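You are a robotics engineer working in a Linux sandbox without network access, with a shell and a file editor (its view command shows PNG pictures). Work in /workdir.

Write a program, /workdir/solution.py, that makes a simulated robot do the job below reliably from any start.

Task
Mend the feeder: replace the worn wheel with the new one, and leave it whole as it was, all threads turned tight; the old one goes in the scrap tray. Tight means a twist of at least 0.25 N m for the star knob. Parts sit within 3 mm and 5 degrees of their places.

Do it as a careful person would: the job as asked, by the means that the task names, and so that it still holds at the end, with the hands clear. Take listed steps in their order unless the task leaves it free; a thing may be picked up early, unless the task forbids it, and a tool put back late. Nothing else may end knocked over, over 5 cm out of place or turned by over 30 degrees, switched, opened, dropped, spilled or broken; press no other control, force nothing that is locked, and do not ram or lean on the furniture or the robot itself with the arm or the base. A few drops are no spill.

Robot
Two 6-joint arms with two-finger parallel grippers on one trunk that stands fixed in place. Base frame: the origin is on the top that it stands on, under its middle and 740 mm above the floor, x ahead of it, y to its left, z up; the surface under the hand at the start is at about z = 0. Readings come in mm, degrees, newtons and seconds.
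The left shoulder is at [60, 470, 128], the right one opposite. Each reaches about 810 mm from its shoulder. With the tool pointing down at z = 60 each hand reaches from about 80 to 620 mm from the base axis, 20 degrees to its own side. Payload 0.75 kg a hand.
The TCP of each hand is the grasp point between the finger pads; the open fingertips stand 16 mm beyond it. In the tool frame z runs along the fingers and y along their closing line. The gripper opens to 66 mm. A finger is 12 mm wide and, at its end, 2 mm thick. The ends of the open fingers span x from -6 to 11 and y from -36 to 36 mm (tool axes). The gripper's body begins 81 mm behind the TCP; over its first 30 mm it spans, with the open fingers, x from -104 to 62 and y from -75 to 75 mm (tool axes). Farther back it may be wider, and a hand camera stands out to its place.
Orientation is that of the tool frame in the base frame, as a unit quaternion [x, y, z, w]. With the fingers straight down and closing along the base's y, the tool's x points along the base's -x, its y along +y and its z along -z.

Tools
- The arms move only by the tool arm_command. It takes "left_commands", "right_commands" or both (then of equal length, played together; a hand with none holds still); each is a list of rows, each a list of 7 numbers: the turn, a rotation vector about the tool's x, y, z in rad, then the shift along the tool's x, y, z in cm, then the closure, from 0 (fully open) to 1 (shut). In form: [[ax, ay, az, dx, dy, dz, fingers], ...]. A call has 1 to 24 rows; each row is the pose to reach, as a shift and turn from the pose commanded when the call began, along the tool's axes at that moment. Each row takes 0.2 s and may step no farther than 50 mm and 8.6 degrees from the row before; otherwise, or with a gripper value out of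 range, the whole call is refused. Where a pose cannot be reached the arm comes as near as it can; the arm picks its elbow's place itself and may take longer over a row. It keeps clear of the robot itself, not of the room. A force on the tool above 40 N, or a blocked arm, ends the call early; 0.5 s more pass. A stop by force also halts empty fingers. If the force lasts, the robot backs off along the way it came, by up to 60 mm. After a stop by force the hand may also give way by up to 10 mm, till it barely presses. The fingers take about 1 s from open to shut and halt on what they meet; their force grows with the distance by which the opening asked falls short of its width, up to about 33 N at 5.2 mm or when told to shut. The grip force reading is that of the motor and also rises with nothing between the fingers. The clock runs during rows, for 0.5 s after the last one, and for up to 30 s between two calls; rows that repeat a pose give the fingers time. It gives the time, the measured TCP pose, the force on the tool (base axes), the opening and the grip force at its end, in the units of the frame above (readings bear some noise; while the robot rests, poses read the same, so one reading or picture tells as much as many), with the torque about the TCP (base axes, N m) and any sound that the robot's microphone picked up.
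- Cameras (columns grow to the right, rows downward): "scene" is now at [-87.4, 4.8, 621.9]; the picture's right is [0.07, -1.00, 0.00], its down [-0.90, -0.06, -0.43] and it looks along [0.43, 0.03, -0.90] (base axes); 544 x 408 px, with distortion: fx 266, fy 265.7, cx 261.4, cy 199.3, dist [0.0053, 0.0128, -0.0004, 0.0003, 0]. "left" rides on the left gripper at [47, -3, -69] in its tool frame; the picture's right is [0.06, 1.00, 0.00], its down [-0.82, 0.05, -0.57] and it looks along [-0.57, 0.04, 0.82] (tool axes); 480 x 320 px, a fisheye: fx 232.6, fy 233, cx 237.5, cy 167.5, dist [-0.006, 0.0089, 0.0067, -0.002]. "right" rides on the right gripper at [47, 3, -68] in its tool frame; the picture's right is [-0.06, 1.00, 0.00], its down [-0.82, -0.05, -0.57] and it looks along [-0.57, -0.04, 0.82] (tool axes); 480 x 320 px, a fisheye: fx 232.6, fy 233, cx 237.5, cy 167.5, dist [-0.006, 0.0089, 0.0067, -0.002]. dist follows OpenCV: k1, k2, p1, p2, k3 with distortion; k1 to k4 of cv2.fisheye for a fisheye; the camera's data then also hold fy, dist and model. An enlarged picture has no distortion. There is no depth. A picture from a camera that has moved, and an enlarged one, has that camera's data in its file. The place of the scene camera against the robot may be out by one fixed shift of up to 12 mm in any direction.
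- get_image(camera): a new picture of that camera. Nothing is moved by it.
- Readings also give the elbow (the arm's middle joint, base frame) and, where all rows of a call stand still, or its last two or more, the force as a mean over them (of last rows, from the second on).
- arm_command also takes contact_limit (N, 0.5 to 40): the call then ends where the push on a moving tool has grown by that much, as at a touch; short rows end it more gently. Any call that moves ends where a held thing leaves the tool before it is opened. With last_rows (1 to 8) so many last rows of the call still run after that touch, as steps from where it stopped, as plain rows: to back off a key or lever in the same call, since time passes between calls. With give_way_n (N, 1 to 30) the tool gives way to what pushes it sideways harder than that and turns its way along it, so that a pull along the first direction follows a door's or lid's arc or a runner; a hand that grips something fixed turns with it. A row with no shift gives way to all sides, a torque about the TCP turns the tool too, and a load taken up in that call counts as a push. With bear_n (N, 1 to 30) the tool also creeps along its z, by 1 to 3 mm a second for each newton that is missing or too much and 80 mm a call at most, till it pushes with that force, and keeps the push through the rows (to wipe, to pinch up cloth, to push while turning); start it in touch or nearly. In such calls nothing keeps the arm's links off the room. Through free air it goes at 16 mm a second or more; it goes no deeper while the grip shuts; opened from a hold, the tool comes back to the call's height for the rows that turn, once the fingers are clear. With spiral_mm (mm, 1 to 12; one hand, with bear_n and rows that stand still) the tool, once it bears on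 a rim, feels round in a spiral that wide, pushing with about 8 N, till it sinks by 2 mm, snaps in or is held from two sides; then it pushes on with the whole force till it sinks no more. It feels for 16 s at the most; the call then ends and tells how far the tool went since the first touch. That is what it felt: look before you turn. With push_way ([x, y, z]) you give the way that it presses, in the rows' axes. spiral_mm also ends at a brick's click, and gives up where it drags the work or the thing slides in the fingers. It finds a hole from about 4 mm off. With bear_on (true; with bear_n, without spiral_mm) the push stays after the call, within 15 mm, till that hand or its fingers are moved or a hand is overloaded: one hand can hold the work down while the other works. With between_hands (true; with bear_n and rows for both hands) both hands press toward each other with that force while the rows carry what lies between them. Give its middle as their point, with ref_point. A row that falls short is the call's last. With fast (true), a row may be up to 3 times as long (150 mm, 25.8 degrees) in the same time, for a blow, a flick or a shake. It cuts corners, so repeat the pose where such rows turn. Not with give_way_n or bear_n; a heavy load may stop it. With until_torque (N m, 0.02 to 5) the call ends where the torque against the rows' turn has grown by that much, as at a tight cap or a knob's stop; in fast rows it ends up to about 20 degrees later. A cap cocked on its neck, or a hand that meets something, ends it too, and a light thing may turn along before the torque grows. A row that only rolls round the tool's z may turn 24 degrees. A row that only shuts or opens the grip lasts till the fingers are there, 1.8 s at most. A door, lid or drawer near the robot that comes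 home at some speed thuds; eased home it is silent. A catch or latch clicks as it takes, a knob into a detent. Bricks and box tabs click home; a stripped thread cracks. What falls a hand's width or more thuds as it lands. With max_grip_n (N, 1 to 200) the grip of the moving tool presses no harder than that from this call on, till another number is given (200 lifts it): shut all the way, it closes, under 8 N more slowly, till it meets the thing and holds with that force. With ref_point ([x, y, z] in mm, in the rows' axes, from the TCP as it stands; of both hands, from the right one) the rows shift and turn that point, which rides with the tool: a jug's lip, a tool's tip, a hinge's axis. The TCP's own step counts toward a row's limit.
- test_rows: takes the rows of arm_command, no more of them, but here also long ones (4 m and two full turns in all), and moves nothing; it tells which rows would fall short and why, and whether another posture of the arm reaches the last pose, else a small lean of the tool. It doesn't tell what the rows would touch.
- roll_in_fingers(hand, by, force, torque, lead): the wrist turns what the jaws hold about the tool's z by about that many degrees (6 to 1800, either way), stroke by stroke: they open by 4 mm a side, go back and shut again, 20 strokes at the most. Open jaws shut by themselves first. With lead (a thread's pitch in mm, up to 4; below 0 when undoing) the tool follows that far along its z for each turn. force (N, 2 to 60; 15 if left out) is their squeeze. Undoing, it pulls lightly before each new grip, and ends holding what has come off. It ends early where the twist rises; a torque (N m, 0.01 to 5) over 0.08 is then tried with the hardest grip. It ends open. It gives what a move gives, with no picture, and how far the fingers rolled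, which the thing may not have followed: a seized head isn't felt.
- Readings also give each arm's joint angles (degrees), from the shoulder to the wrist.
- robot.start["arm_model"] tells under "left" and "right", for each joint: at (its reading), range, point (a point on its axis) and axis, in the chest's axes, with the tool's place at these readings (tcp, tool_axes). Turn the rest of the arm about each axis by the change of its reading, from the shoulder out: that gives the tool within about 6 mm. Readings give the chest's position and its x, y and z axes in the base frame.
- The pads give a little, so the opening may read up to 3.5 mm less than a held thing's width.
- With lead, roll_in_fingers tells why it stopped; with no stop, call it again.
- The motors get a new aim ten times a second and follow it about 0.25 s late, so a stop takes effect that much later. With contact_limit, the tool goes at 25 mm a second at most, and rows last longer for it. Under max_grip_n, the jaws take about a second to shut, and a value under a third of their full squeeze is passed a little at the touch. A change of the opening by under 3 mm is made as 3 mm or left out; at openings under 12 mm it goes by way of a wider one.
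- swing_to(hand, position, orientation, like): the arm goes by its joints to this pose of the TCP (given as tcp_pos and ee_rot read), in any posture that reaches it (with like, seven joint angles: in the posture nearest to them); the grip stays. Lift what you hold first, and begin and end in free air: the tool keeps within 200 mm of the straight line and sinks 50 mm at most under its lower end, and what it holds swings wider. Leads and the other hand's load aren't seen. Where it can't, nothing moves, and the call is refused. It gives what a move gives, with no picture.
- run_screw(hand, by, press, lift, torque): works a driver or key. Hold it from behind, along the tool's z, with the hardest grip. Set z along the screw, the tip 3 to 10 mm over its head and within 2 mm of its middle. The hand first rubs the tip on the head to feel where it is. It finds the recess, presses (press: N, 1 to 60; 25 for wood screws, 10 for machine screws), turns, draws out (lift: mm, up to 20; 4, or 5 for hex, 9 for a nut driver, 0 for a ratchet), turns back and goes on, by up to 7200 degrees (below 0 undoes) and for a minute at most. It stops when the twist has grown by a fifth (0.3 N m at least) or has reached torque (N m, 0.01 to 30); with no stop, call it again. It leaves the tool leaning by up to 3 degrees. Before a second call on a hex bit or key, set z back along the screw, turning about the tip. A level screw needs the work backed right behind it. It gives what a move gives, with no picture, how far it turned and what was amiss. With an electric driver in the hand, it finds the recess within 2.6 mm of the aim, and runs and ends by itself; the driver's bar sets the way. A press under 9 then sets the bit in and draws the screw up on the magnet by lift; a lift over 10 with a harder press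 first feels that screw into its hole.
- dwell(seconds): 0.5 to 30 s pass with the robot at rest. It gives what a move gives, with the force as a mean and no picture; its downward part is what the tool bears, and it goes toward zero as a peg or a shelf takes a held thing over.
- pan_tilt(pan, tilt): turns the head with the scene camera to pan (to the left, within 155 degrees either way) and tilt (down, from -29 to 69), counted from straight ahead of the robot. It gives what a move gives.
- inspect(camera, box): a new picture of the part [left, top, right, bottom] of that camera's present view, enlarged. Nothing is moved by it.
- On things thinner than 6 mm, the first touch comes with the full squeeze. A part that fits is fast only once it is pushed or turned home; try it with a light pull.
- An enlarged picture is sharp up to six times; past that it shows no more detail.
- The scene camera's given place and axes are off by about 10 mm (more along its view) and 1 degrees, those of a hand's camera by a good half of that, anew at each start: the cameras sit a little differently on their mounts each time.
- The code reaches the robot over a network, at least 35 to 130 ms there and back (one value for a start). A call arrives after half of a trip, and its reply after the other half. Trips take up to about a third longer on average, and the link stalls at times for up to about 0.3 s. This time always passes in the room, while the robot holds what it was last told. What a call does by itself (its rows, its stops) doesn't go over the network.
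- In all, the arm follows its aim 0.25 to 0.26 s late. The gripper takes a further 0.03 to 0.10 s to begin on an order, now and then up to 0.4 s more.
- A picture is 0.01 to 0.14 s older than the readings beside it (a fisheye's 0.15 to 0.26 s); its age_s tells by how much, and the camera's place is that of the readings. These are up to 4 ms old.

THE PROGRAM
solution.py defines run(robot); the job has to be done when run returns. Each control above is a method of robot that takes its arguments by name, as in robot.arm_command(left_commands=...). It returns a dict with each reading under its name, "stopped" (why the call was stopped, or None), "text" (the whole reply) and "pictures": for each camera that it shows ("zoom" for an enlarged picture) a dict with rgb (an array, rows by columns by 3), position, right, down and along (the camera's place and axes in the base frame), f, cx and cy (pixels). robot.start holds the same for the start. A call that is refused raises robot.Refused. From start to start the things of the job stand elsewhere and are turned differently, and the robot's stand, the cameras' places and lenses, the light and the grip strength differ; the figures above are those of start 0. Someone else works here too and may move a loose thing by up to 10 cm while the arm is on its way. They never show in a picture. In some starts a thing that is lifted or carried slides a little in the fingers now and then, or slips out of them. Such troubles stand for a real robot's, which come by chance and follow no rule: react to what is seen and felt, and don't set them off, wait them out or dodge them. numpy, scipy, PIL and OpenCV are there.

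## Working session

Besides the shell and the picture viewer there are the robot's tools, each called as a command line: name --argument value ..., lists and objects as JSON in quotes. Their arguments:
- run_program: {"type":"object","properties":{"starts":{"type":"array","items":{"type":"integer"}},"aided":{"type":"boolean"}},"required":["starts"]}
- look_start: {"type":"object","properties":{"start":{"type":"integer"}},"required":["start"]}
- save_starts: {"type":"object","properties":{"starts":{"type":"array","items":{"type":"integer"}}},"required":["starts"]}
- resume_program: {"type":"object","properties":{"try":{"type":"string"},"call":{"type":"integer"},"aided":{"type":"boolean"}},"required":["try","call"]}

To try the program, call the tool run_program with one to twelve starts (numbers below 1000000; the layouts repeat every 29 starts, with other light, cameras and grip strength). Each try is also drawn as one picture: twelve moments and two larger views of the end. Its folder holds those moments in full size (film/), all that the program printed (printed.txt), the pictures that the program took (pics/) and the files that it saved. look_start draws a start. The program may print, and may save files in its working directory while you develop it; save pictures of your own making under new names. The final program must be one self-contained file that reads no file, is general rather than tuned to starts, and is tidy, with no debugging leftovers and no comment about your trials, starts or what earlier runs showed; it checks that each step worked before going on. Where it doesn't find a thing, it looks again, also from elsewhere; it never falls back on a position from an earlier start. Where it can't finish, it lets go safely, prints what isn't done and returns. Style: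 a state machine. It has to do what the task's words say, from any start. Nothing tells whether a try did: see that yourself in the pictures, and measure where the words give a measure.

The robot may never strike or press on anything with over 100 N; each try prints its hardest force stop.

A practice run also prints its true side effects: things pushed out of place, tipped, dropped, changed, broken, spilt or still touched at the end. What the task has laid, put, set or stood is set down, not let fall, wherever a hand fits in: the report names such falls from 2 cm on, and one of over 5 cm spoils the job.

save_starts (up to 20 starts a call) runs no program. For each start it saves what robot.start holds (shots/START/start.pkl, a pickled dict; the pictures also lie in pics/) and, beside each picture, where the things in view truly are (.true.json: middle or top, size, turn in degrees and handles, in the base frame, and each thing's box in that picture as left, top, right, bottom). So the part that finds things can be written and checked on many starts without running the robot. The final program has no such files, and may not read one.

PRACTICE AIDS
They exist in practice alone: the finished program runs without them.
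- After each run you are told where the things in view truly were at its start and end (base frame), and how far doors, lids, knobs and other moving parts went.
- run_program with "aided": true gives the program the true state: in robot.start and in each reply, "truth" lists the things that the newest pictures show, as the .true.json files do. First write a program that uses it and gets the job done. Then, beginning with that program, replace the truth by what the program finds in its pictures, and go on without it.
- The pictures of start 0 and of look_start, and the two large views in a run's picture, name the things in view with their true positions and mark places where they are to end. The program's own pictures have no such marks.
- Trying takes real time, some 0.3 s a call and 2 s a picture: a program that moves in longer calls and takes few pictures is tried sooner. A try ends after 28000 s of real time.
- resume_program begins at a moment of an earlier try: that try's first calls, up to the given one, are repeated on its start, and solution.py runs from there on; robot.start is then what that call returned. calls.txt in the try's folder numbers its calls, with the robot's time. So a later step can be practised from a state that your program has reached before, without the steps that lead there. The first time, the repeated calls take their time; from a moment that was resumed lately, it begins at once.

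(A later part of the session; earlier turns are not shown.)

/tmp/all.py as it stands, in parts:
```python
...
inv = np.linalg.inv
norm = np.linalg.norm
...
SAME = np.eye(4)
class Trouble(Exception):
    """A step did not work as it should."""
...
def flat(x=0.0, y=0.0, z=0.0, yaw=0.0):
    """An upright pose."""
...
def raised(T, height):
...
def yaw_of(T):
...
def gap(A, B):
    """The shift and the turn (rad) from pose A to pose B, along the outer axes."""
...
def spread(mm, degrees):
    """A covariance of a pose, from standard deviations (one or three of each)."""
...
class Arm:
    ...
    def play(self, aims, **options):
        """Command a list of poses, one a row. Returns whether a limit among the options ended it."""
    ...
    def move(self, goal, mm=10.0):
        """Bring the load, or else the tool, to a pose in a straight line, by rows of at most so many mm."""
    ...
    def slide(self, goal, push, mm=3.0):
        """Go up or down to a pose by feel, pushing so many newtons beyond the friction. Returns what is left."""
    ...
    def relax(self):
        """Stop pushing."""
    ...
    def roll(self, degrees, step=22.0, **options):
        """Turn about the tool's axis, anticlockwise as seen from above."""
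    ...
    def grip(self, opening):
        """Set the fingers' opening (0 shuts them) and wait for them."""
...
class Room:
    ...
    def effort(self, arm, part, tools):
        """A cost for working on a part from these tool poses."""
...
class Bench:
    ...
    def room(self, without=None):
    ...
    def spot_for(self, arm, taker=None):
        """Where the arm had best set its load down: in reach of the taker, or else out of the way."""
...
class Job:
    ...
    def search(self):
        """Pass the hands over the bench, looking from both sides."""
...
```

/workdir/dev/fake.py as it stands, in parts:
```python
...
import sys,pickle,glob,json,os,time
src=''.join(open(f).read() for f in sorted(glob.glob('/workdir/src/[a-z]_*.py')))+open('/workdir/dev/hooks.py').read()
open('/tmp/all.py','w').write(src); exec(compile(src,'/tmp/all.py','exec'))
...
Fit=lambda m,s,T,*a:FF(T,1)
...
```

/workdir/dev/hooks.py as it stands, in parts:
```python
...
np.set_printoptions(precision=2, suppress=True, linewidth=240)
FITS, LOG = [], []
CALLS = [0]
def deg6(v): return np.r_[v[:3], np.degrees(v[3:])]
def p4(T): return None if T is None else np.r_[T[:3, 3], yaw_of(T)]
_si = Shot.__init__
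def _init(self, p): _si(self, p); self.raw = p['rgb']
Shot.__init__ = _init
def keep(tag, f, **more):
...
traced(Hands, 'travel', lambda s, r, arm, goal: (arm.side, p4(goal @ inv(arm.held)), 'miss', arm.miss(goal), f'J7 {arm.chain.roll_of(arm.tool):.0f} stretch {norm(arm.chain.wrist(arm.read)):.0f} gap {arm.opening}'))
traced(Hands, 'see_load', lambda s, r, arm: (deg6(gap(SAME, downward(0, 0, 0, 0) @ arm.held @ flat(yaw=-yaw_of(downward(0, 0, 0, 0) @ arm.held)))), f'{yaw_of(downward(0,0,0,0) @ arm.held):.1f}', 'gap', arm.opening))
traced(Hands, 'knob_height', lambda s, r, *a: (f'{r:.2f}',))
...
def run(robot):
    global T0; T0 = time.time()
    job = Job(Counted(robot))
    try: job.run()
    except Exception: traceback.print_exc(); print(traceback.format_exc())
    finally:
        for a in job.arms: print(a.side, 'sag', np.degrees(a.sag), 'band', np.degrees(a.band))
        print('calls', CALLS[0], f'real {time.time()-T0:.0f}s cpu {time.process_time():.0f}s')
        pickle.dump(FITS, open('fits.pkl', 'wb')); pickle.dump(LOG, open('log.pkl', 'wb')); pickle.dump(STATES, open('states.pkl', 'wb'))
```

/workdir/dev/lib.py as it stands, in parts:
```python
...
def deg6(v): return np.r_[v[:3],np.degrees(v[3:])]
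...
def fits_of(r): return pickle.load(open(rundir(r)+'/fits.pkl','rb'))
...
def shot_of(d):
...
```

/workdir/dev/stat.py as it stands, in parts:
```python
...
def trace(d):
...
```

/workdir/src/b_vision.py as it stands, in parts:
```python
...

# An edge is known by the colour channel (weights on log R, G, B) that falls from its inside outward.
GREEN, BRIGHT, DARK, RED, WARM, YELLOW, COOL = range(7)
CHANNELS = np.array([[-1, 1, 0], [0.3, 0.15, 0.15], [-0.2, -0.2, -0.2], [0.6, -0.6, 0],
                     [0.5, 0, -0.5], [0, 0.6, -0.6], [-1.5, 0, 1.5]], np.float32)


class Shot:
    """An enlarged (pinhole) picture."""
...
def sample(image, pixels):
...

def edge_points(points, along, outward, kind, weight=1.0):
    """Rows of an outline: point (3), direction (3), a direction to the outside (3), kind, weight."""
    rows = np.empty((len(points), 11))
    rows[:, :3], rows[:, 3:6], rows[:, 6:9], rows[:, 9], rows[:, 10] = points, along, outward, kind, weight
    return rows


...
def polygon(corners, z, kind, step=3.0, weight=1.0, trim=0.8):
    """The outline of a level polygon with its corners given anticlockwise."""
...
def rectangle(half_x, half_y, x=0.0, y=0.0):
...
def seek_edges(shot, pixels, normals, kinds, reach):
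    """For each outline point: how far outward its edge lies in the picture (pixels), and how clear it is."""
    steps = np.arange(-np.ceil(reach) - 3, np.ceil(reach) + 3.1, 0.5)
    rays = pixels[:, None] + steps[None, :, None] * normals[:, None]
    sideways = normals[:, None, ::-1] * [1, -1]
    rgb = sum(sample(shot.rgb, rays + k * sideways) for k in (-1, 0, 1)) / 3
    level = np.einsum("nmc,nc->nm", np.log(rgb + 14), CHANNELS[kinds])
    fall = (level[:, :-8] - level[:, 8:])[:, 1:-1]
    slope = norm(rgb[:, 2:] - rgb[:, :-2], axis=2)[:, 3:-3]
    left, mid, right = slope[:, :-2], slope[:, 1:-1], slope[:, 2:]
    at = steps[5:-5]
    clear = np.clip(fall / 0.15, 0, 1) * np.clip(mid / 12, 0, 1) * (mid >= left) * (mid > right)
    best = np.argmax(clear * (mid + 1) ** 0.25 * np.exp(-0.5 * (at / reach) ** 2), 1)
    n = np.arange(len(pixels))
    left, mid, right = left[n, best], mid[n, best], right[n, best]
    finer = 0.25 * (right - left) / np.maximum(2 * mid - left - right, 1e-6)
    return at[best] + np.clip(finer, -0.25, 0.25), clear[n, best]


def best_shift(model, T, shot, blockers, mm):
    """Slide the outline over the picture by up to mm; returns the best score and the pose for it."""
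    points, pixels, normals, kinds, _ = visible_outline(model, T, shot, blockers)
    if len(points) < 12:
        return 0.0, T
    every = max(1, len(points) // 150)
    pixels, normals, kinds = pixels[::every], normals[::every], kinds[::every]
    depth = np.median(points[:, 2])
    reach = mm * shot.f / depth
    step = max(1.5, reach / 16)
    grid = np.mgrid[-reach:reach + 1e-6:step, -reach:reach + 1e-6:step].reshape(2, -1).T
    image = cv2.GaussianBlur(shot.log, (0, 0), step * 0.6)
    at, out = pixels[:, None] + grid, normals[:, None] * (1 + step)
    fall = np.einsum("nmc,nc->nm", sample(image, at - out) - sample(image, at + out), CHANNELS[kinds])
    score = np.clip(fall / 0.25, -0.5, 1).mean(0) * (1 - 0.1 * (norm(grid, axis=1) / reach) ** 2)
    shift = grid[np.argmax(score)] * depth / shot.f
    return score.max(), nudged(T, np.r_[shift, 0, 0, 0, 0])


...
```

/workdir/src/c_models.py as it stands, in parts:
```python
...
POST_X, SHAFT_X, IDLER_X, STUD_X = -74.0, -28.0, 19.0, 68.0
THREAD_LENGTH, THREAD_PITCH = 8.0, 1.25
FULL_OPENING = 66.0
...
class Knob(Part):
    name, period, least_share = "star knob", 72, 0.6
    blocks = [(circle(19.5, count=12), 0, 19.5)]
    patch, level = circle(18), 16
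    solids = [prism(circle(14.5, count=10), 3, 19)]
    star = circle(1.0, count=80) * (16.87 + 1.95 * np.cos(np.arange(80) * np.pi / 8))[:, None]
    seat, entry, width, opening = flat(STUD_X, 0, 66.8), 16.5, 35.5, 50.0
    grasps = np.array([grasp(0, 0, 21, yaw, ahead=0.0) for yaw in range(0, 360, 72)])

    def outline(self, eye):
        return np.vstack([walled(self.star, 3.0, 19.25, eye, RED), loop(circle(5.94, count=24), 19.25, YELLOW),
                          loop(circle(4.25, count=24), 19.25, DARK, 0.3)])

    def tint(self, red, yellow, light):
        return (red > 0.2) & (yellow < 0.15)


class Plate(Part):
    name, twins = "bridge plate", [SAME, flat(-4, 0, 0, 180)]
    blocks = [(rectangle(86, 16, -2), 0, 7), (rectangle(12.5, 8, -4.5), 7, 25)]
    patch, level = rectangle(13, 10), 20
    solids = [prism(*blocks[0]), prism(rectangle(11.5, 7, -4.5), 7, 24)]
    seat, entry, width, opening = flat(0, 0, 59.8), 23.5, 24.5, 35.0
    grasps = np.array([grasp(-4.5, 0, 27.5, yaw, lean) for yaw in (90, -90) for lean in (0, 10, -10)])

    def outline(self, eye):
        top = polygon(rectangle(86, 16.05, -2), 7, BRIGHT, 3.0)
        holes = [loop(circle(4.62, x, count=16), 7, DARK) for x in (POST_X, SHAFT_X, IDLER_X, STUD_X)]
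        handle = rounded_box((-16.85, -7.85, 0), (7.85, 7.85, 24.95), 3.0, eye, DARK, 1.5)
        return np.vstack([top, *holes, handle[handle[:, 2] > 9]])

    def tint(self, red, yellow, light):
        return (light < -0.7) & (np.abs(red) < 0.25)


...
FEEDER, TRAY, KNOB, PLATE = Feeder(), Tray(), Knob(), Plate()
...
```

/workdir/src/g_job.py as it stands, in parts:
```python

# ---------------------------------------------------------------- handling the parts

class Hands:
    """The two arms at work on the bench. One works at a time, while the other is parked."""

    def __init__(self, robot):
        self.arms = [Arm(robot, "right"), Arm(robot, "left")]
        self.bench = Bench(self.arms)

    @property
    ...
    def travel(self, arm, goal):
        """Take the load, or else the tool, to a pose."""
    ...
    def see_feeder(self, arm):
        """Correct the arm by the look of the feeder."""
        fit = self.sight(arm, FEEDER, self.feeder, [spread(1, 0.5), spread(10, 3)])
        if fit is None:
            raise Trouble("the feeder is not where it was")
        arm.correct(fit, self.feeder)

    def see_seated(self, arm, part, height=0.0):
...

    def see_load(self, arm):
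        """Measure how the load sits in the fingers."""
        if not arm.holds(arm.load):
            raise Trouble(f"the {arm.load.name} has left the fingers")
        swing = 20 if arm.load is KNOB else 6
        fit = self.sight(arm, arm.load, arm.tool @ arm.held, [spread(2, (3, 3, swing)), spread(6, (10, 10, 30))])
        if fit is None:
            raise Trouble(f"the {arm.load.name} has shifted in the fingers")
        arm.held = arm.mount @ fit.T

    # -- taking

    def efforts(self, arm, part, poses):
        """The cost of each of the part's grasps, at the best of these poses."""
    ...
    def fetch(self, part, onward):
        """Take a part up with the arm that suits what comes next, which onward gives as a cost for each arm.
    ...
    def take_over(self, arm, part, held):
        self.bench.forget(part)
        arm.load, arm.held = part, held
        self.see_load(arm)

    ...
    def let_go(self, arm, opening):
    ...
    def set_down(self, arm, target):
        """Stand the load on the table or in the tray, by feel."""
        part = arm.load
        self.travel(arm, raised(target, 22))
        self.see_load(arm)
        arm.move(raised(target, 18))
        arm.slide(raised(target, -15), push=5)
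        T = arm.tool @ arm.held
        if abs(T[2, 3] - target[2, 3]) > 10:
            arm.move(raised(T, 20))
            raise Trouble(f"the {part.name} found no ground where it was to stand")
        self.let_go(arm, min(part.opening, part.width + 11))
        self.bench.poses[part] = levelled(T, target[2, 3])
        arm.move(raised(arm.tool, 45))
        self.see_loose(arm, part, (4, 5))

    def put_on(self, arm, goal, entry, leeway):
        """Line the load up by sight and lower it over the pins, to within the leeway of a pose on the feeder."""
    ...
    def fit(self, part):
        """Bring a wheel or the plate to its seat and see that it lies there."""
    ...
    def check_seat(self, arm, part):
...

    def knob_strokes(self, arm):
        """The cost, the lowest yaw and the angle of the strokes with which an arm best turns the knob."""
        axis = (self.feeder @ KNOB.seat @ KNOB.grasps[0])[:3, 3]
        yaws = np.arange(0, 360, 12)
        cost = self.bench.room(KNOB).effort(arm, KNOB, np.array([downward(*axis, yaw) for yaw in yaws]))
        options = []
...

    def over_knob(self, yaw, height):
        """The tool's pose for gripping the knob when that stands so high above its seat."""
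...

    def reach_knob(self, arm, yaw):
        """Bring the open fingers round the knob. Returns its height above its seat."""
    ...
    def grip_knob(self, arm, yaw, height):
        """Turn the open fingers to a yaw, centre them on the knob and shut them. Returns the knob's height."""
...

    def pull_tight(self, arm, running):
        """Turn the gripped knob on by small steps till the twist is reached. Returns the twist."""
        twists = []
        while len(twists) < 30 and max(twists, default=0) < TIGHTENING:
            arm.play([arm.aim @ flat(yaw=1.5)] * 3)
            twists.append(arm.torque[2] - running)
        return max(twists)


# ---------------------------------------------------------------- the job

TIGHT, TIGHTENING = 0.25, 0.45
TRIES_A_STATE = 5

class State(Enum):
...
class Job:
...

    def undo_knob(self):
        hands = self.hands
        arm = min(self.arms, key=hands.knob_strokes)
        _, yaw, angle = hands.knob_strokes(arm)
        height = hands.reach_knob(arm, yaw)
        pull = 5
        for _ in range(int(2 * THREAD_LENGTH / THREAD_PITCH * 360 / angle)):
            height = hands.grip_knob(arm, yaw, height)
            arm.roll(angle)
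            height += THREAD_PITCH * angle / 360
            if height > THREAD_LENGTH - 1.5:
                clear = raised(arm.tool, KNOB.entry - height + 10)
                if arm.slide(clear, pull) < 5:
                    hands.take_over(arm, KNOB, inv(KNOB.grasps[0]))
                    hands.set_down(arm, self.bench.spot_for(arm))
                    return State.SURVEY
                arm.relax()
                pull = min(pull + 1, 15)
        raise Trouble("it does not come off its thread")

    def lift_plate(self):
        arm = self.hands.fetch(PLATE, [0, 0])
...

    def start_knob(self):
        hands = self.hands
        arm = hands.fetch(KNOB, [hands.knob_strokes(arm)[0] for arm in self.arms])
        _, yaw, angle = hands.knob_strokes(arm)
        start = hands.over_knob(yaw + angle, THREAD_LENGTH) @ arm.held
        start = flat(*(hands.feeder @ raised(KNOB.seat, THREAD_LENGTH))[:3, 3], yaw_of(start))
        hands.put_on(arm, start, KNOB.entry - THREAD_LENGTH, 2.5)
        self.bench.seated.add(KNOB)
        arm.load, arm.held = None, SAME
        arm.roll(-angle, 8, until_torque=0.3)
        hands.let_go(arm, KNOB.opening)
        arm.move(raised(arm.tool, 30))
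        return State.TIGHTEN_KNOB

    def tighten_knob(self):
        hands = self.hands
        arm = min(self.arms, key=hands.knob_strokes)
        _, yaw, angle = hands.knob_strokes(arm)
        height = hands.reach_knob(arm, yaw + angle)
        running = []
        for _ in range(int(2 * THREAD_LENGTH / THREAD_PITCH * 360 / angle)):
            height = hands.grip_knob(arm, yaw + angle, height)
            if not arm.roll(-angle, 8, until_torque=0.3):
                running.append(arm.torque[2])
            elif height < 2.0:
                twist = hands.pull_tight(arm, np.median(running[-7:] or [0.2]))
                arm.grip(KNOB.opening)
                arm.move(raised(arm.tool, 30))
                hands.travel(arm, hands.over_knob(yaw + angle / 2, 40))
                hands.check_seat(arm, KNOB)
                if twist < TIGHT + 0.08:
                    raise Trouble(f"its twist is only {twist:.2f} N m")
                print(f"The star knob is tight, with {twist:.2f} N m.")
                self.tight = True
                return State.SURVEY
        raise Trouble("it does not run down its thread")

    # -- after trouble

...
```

View /tmp/a.png

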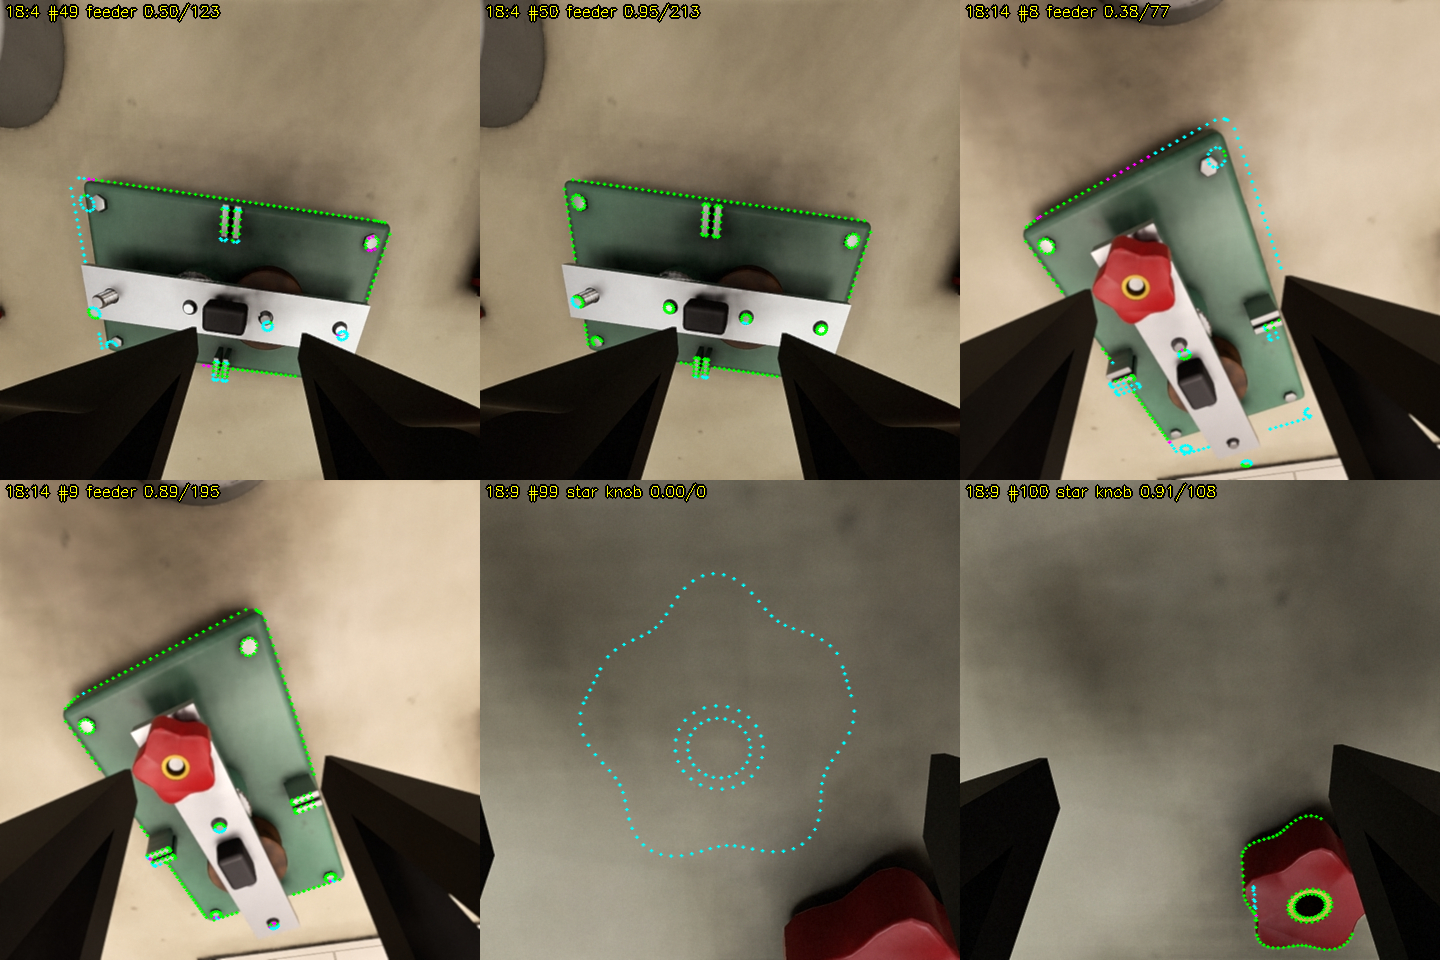

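```bash
cd /workdir; cat > /tmp/t5.py <<'EOF'
exec(open('/workdir/dev/lib.py').read())
import re
for run in sys.argv[1:]:
  for d in sorted(glob.glob(f'/workdir/runs/{int(run):03d}_start*'),key=lambda d:int(d.split('start')[-1])):
    t=open(d+('/trace.txt' if os.path.exists(d+'/trace.txt') else '/printed.txt')).read()
    if 'undo_knob' not in t: continue
    u=t.split('undo_knob')[1].split('== [')[0]
    hs=[float(x) for x in re.findall(r'knob_height ([-\d.]+)',u)][1:]
    tt=t.split('tighten_knob')[1].split('== [')[0] if 'tighten_knob' in t else ''
    h2=[float(x) for x in re.findall(r'knob_height ([-\d.]+)',tt)][1:]
    print(d[-8:],len(hs),np.round(hs[:2],1),np.round(hs[-8:],1),'| tighten',len(h2),np.round(h2[:7],1))
    last=None
    for l in t.split('\n'):
        if l.startswith('=='): last=None; st=l.split()[2]
        m=re.search(r'\[(\d+)\] see_load \[(.*?)\] (\S+)',l)
        if m:
            v=np.array([float(x) for x in m.group(2).split()][:5]+[float(m.group(3))])
            if last is not None and (np.abs(v-last)>[.7,.7,1,2,2,2]).any(): print('     slip?',st,m.group(1),last,'->',v)
            last=v
EOF
python3 /tmp/t5.py 16 18
```

```text
6_start0 31 [0.3 1. ] [5.7 6.  6.  6.3 6.6 7.1 7.2 7.5] | tighten 30 [7.4 6.9 6.5 6.5 6.4 5.9 5.8]
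6_start1 31 [1.7 1.4] [6.2 7.2 7.  7.3 7.3 7.6 8.2 8.4] | tighten 30 [7.4 6.9 6.6 6.3 6.1 5.7 5.8]
6_start2 31 [0.2 0.4] [5.8 6.1 6.5 6.7 6.8 7.1 7.4 7.7] | tighten 30 [7.3 6.9 6.6 6.6 6.2 6.  5.8]
     slip? fit_wheel 373 [  1.8   -0.1  -21.14  -0.08   0.32  84.8 ] -> [  1.75  -0.08 -21.38  -0.01   0.35  80.4 ]
     slip? fit_plate 430 [  2.56  -4.52 -27.73  -0.06  -0.2  -90.  ] -> [  2.93  -4.5  -30.62   0.06  -1.6  -90.2 ]
6_start3 31 [0.6 0.3] [5.9 6.  6.2 6.2 6.7 7.2 7.3 7.4] | tighten 30 [7.3 7.2 6.8 6.7 6.5 6.2 5.8]
8_start4 31 [0.3 0.2] [5.6 5.8 6.1 6.5 6.6 6.9 7.1 7.4] | tighten 30 [7.1 6.8 6.5 6.5 6.  6.  5.7]
     slip? fit_wheel 416 [  3.55  -0.05 -20.45  -0.14   0.1   74.5 ] -> [  3.12   0.03 -18.18   0.12  -0.05 179.8 ]
8_start5 31 [0.  0.4] [5.7 6.  6.3 6.2 6.8 7.  7.3 7.4] | tighten 30 [7.1 7.  6.4 6.2 5.8 5.9 5.6]
     slip? scrap_wheel 374 [  3.75  -0.1  -20.43  -0.04  -0.34   0.1 ] -> [  2.34   0.04 -20.6    0.19   0.13  90.4 ]
     slip? fit_wheel 422 [  2.61  -0.11 -19.82  -0.2    0.02 -89.7 ] -> [  2.67  -0.08 -20.59  -0.01   0.04 -85.7 ]
8_start6 31 [0.7 1. ] [6.1 6.4 6.6 7.2 7.1 7.4 7.6 7.8] | tighten 30 [7.3 7.  6.9 6.6 6.1 6.1 6.1]
8_start7 31 [0.5 1.1] [6.  6.3 6.5 6.8 7.  7.4 7.5 7.8] | tighten 0 []
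8_start8 31 [0.6 0.7] [5.7 6.  6.2 6.5 6.9 6.9 7.2 7.7] | tighten 30 [7.3 7.2 7.1 6.9 6.6 6.3 6. ]
8_start9 31 [0.9 0.7] [6.3 6.4 6.6 6.7 7.2 7.2 7.6 7.7] | tighten 30 [7.5 7.1 6.9 6.9 6.5 6.4 6.1]
_start10 31 [0.5 0.5] [5.6 5.9 6.1 6.7 6.7 7.  7.2 7.4] | tighten 30 [7.2 6.8 6.8 6.5 6.4 6.  5.7]
_start11 31 [0.5 0.7] [5.8 5.7 6.  6.3 6.6 6.7 7.  7.3] | tighten 30 [7.3 7.2 6.8 6.6 6.2 6.1 6.1]
     slip? fit_plate 469 [  2.2   -4.1  -27.27   3.31   1.11 -91.4 ] -> [  2.31   4.5  -30.14  -0.19  -0.03  90.  ]
_start12 31 [0.9 0.9] [5.9 6.3 6.5 6.6 7.1 7.4 7.1 7.7] | tighten 30 [7.8 7.2 7.1 6.7 6.6 6.3 6.2]
_start13 31 [0.3 0.3] [5.6 6.1 6.2 6.5 6.5 6.9 7.2 7.6] | tighten 30 [7.3 7.  6.9 6.6 6.3 6.1 5.8]
_start14 31 [0.7 0.3] [5.8 6.1 6.2 6.2 6.7 6.9 7.2 7.5] | tighten 30 [7.1 6.8 6.5 6.5 6.2 5.8 5.6]
_start15 31 [0.7 0.9] [6.1 6.4 6.8 6.9 7.1 7.4 7.7 7.6] | tighten 30 [7.3 7.  6.8 6.3 6.1 6.  5.8]
```

```bash
cd /workdir; python3 - <<'EOF'
def sub(path, a, b):
    s=open(path).read(); assert s.count(a)==1, (path,a,s.count(a)); open(path,'w').write(s.replace(a,b))
sub('src/b_vision.py','''# An edge is known by the colour channel (weights on log R, G, B) that falls from its inside outward.
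GREEN, BRIGHT, DARK, RED, WARM, YELLOW, COOL = range(7)
CHANNELS = np.array([[-1, 1, 0], [0.3, 0.15, 0.15], [-0.2, -0.2, -0.2], [0.6, -0.6, 0],
                     [0.5, 0, -0.5], [0, 0.6, -0.6], [-1.5, 0, 1.5]], np.float32)
''','''# An edge is known by the colour channel (weights on log R, G, B) that falls from its inside outward.
# Bare metal mirrors the room, so it may be either brighter or bluer than what lies beside it.
GREEN, BRIGHT, DARK, RED, WARM, YELLOW, COOL, METAL = range(8)
CHANNELS = np.array([[-1, 1, 0], [0.3, 0.15, 0.15], [-0.2, -0.2, -0.2], [0.6, -0.6, 0],
                     [0.5, 0, -0.5], [0, 0.6, -0.6], [-1.5, 0, 1.5]], np.float32)
CHANNELS = CHANNELS[[(kind, kind) for kind in range(METAL)] + [(BRIGHT, COOL)]]
''')
sub('src/b_vision.py','''    level = np.einsum("nmc,nc->nm", np.log(rgb + 14), CHANNELS[kinds])
    fall = (level[:, :-8] - level[:, 8:])[:, 1:-1]
''','''    fall = contrast(np.log((rgb[:, :-8] + 14) / (rgb[:, 8:] + 14)), kinds)[:, 1:-1]
''')
sub('src/b_vision.py','''    fall = np.einsum("nmc,nc->nm", sample(image, at - out) - sample(image, at + out), CHANNELS[kinds])
''','''    fall = contrast(sample(image, at - out) - sample(image, at + out), kinds)
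''')
sub('src/b_vision.py','''def edge_points(''','''def contrast(steps, kinds):
    """How well steps in log colour (a row of them for each outline point) suit the points' kinds of edge."""
    return np.einsum("nmc,nkc->nmk", steps, CHANNELS[kinds]).max(2)


def edge_points(''')
sub('src/c_models.py','top = polygon(rectangle(86, 16.05, -2), 7, BRIGHT, 3.0)','top = polygon(rectangle(86, 16.05, -2), 7, METAL, 3.0)')
sub('src/c_models.py','name, twins = "bridge plate", [SAME, flat(-4, 0, 0, 180)]','name, twins, least_share = "bridge plate", [SAME, flat(-4, 0, 0, 180)], 0.65')
sub('src/c_models.py','name, period, least_share = "star knob", 72, 0.6','name, period, least_share = "star knob", 72, 0.55')
sub('src/c_models.py','THREAD_LENGTH, THREAD_PITCH = 8.0, 1.25','THREAD_LENGTH, THREAD_PITCH = 7.7, 1.25')
g='src/g_job.py'
s=open(g).read(); a=s.index('    def knob_strokes'); b=s.index('    def over_knob')
s=s[:a]+'''    def knob_sector(self, arm):
        """The cost and the lowest yaw of the sector in which an arm best makes its strokes on the knob."""
        yaws = np.arange(0, 360, 12)
        cost = self.bench.room(KNOB).effort(arm, KNOB, np.array([self.over_knob(yaw, 0) for yaw in yaws]))
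        worst = np.max([np.roll(cost, -k) for k in range(-2, STROKE // 12 + 1)], 0)
        return worst.min(), yaws[np.argmin(worst)]

'''+s[b:]
a=s.index('    def pull_tight'); b=s.index('# ---------------------------------------------------------------- the job')
s=s[:a]+'''    def pull_tight(self, arm, running):
        """Turn the gripped knob on by small steps till its twist, beyond the running one, is reached. Returns it."""
        twists = [0.0, 0.0, 0.0]
        while len(twists) < 35 and np.median(twists[-3:]) < TIGHTENING:
            arm.play([arm.aim @ flat(yaw=1.5)] * 3)
            twists.append(arm.torque[2] - running)
        return np.median(twists[-3:])


'''+s[b:]
s=s.replace('''TIGHT, TIGHTENING = 0.25, 0.45
''','')
s=s.replace('''# ---------------------------------------------------------------- handling the parts

''','''# ---------------------------------------------------------------- handling the parts

TIGHT, TIGHTENING = 0.25, 0.45  # N m: what is asked, and what is aimed at
STROKE = KNOB.period
RISE = THREAD_PITCH * STROKE / 360
MOST_STROKES = int(2 * THREAD_LENGTH / RISE)


''')
a=s.index('    def undo_knob'); b=s.index('    def lift_plate')
s=s[:a]+'''    def undo_knob(self):
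        hands = self.hands
        arm = min(self.arms, key=hands.knob_sector)
        yaw = hands.knob_sector(arm)[1]
        height, near_end = hands.reach_knob(arm, yaw), 0
        for _ in range(MOST_STROKES):
            height = hands.grip_knob(arm, yaw, height)
            arm.roll(STROKE)
            near_end += height > THREAD_LENGTH - 5 * RISE
            if near_end > 5:
                if arm.slide(raised(arm.tool, KNOB.entry - height + 10), push=min(near_end - 1, 12), mm=2.5) < 5:
                    hands.take_over(arm, KNOB, inv(KNOB.grasps[0]))
                    hands.set_down(arm, self.bench.spot_for(arm))
                    return State.SURVEY
                arm.relax()
        raise Trouble("it does not come off its thread")

'''+s[b:]
a=s.index('    def start_knob'); b=s.index('    # -- after trouble')
s=s[:a]+'''    def start_knob(self):
        hands = self.hands
        arm = hands.fetch(KNOB, [hands.knob_sector(arm)[0] for arm in self.arms])
        turned_to = yaw_of(hands.over_knob(hands.knob_sector(arm)[1] + STROKE, 0) @ arm.held)
        start = flat(*(hands.feeder @ raised(KNOB.seat, THREAD_LENGTH))[:3, 3], turned_to)
        hands.put_on(arm, start, KNOB.entry - THREAD_LENGTH, 2.5)
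        self.bench.seated.add(KNOB)
        arm.load, arm.held = None, SAME
        arm.roll(-STROKE, 8, until_torque=0.3)
        hands.let_go(arm, KNOB.opening)
        arm.move(raised(arm.tool, 30))
        return State.TIGHTEN_KNOB

    def tighten_knob(self):
        hands = self.hands
        arm = min(self.arms, key=hands.knob_sector)
        yaw = hands.knob_sector(arm)[1] + STROKE
        height, running = hands.reach_knob(arm, yaw), []
        for _ in range(MOST_STROKES):
            height = hands.grip_knob(arm, yaw, height)
            if not arm.roll(-STROKE, 8, until_torque=0.3):
                running.append(arm.torque[2])
            elif height < 2.0:
                twist = hands.pull_tight(arm, np.median(running[-7:] or [0.2]))
                arm.grip(KNOB.opening)
                arm.move(raised(arm.tool, 30))
                hands.travel(arm, hands.over_knob(yaw - STROKE / 2, 40))
                hands.check_seat(arm, KNOB)
                if twist < (TIGHT + TIGHTENING) / 2:
                    raise Trouble(f"its twist is only {twist:.2f} N m")
                print(f"The star knob is tight, with {twist:.2f} N m.")
                self.tight = True
                return State.SURVEY
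        raise Trouble("it does not run down its thread")

'''+s[b:]
open(g,'w').write(s)
sub(g,'''        self.travel(arm, raised(target, 22))
        self.see_load(arm)
''','''        self.travel(arm, raised(target, 22))
        self.see_load(arm, needed=False)
''')
sub(g,'''    def see_load(self, arm):
        """Measure how the load sits in the fingers."""''','''    def see_load(self, arm, needed=True):
        """Check that the load is still held, and measure how it sits in the fingers."""''')
sub(g,'''        if fit is None:
            raise Trouble(f"the {arm.load.name} has shifted in the fingers")
        arm.held = arm.mount @ fit.T
''','''        if fit:
            arm.held = arm.mount @ fit.T
        elif needed:
            raise Trouble(f"the camera does not show how the {arm.load.name} sits in the fingers")
''')
sub(g,'''        arm.load, arm.held = part, held
        self.see_load(arm)''','''        arm.load, arm.held = part, held
        self.see_load(arm, needed=False)''')
h='dev/hooks.py'
sub(h,'FITS, LOG = [], []\n','''FITS, LOG = [], []
import builtins
_TR = []
def print(*a, **k):
    line = ' '.join(str(x) for x in a); _TR.append(line)
    if globals().get('LOUD') or not line.startswith((' ', '==', 'right sag', 'left sag')): builtins.print(line[:160])
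''')
sub(h,"lambda s, r, arm: (deg6(gap(SAME","lambda s, r, arm, needed=1: (deg6(gap(SAME")
sub(h,"        pickle.dump(FITS,","        open('trace.txt', 'w').write('\\n'.join(_TR)); pickle.dump(FITS,")
EOF
cat > /tmp/t6.py <<'EOF'
exec(open('/workdir/dev/lib.py').read())
out=[]
for d0 in sorted(glob.glob('/workdir/runs/01[68]_*')):
    for i,d in enumerate(fits_of(d0)):
        if d['model']=='bridge plate' and d['share']>0.5:
            s=shot_of(d); f=Fit(PLATE,s,d['T'],d['T'],spread(20,5),d['blockers'],1.5)
            tw=Fit(PLATE,s,f.T@PLATE.twins[1],f.T@PLATE.twins[1],spread(20,5),d['blockers'],3.0)
            out.append((f.share,d['share'],tw.share,norm(gap(d['T'],f.T)[:3]),np.degrees(norm(gap(d['T'],f.T)[3:])),d['tag']=='scene',d0[-7:],i))
out.sort()
for o in out[:6]: print(o)
A=np.array([o[:6] for o in out],float); print('median',np.median(A,0),'max shift',A[:,3:5].max(0),'twin margin min',np.sort(A[:,0]-A[:,2])[:8])
EOF
python3 /tmp/t6.py; ./mk.sh dev/hooks.py; python3 dev/fake.py 0 20 | tail -8
```

```text
(np.float64(0.6238532110091743), np.float64(0.6238532110091743), np.float64(0.8785046728971962), np.float64(0.09430503949511815), np.float64(0.13846526529207856), False, 'start12', 87)
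(np.float64(0.8165137614678899), np.float64(0.7431192660550459), np.float64(0.8165137614678899), np.float64(0.04664850502586939), np.float64(0.11018618261130143), False, '_start3', 98)
(np.float64(0.8301886792452831), np.float64(0.7850467289719626), np.float64(0.65625), np.float64(0.03467168852353419), np.float64(0.02917501412099439), False, 'start12', 90)
(np.float64(0.8367346938775511), np.float64(0.7959183673469388), np.float64(0.8469387755102041), np.float64(0.2319082742772223), np.float64(0.5385980941607057), False, 'start11', 52)
(np.float64(0.8380952380952381), np.float64(0.780952380952381), np.float64(0.7383177570093458), np.float64(0.04434296734006505), np.float64(0.08174171789468991), False, 'start13', 89)
(np.float64(0.8434782608695652), np.float64(0.7739130434782608), np.float64(0.7844827586206896), np.float64(0.02851830340500094), np.float64(0.05795401574954403), False, '_start4', 95)
median [0.99 0.95 0.69 0.02 0.04 0.  ] max shift [0.54 0.54] twin margin min [-0.25 -0.02 -0.01  0.    0.01  0.02  0.02  0.02]
Could not tighten the star knob: the star knob is not on its stud.
Could not tighten the star knob: the star knob is not on its stud.
Could not tighten the star knob: the star knob is not on its stud.
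Could not tighten the star knob: the star knob is not on its stud.
Could not tighten the star knob: the star knob is not on its stud.
Not done: tighten the star knob.
calls 1465 real 9s cpu 21s
RESULT 20 rows 1723 mast 72 qmin [ -3. -34.  74.  -1.  44. -24.] qmax [ 84.  34. 149.   1. 102.  96.]
```

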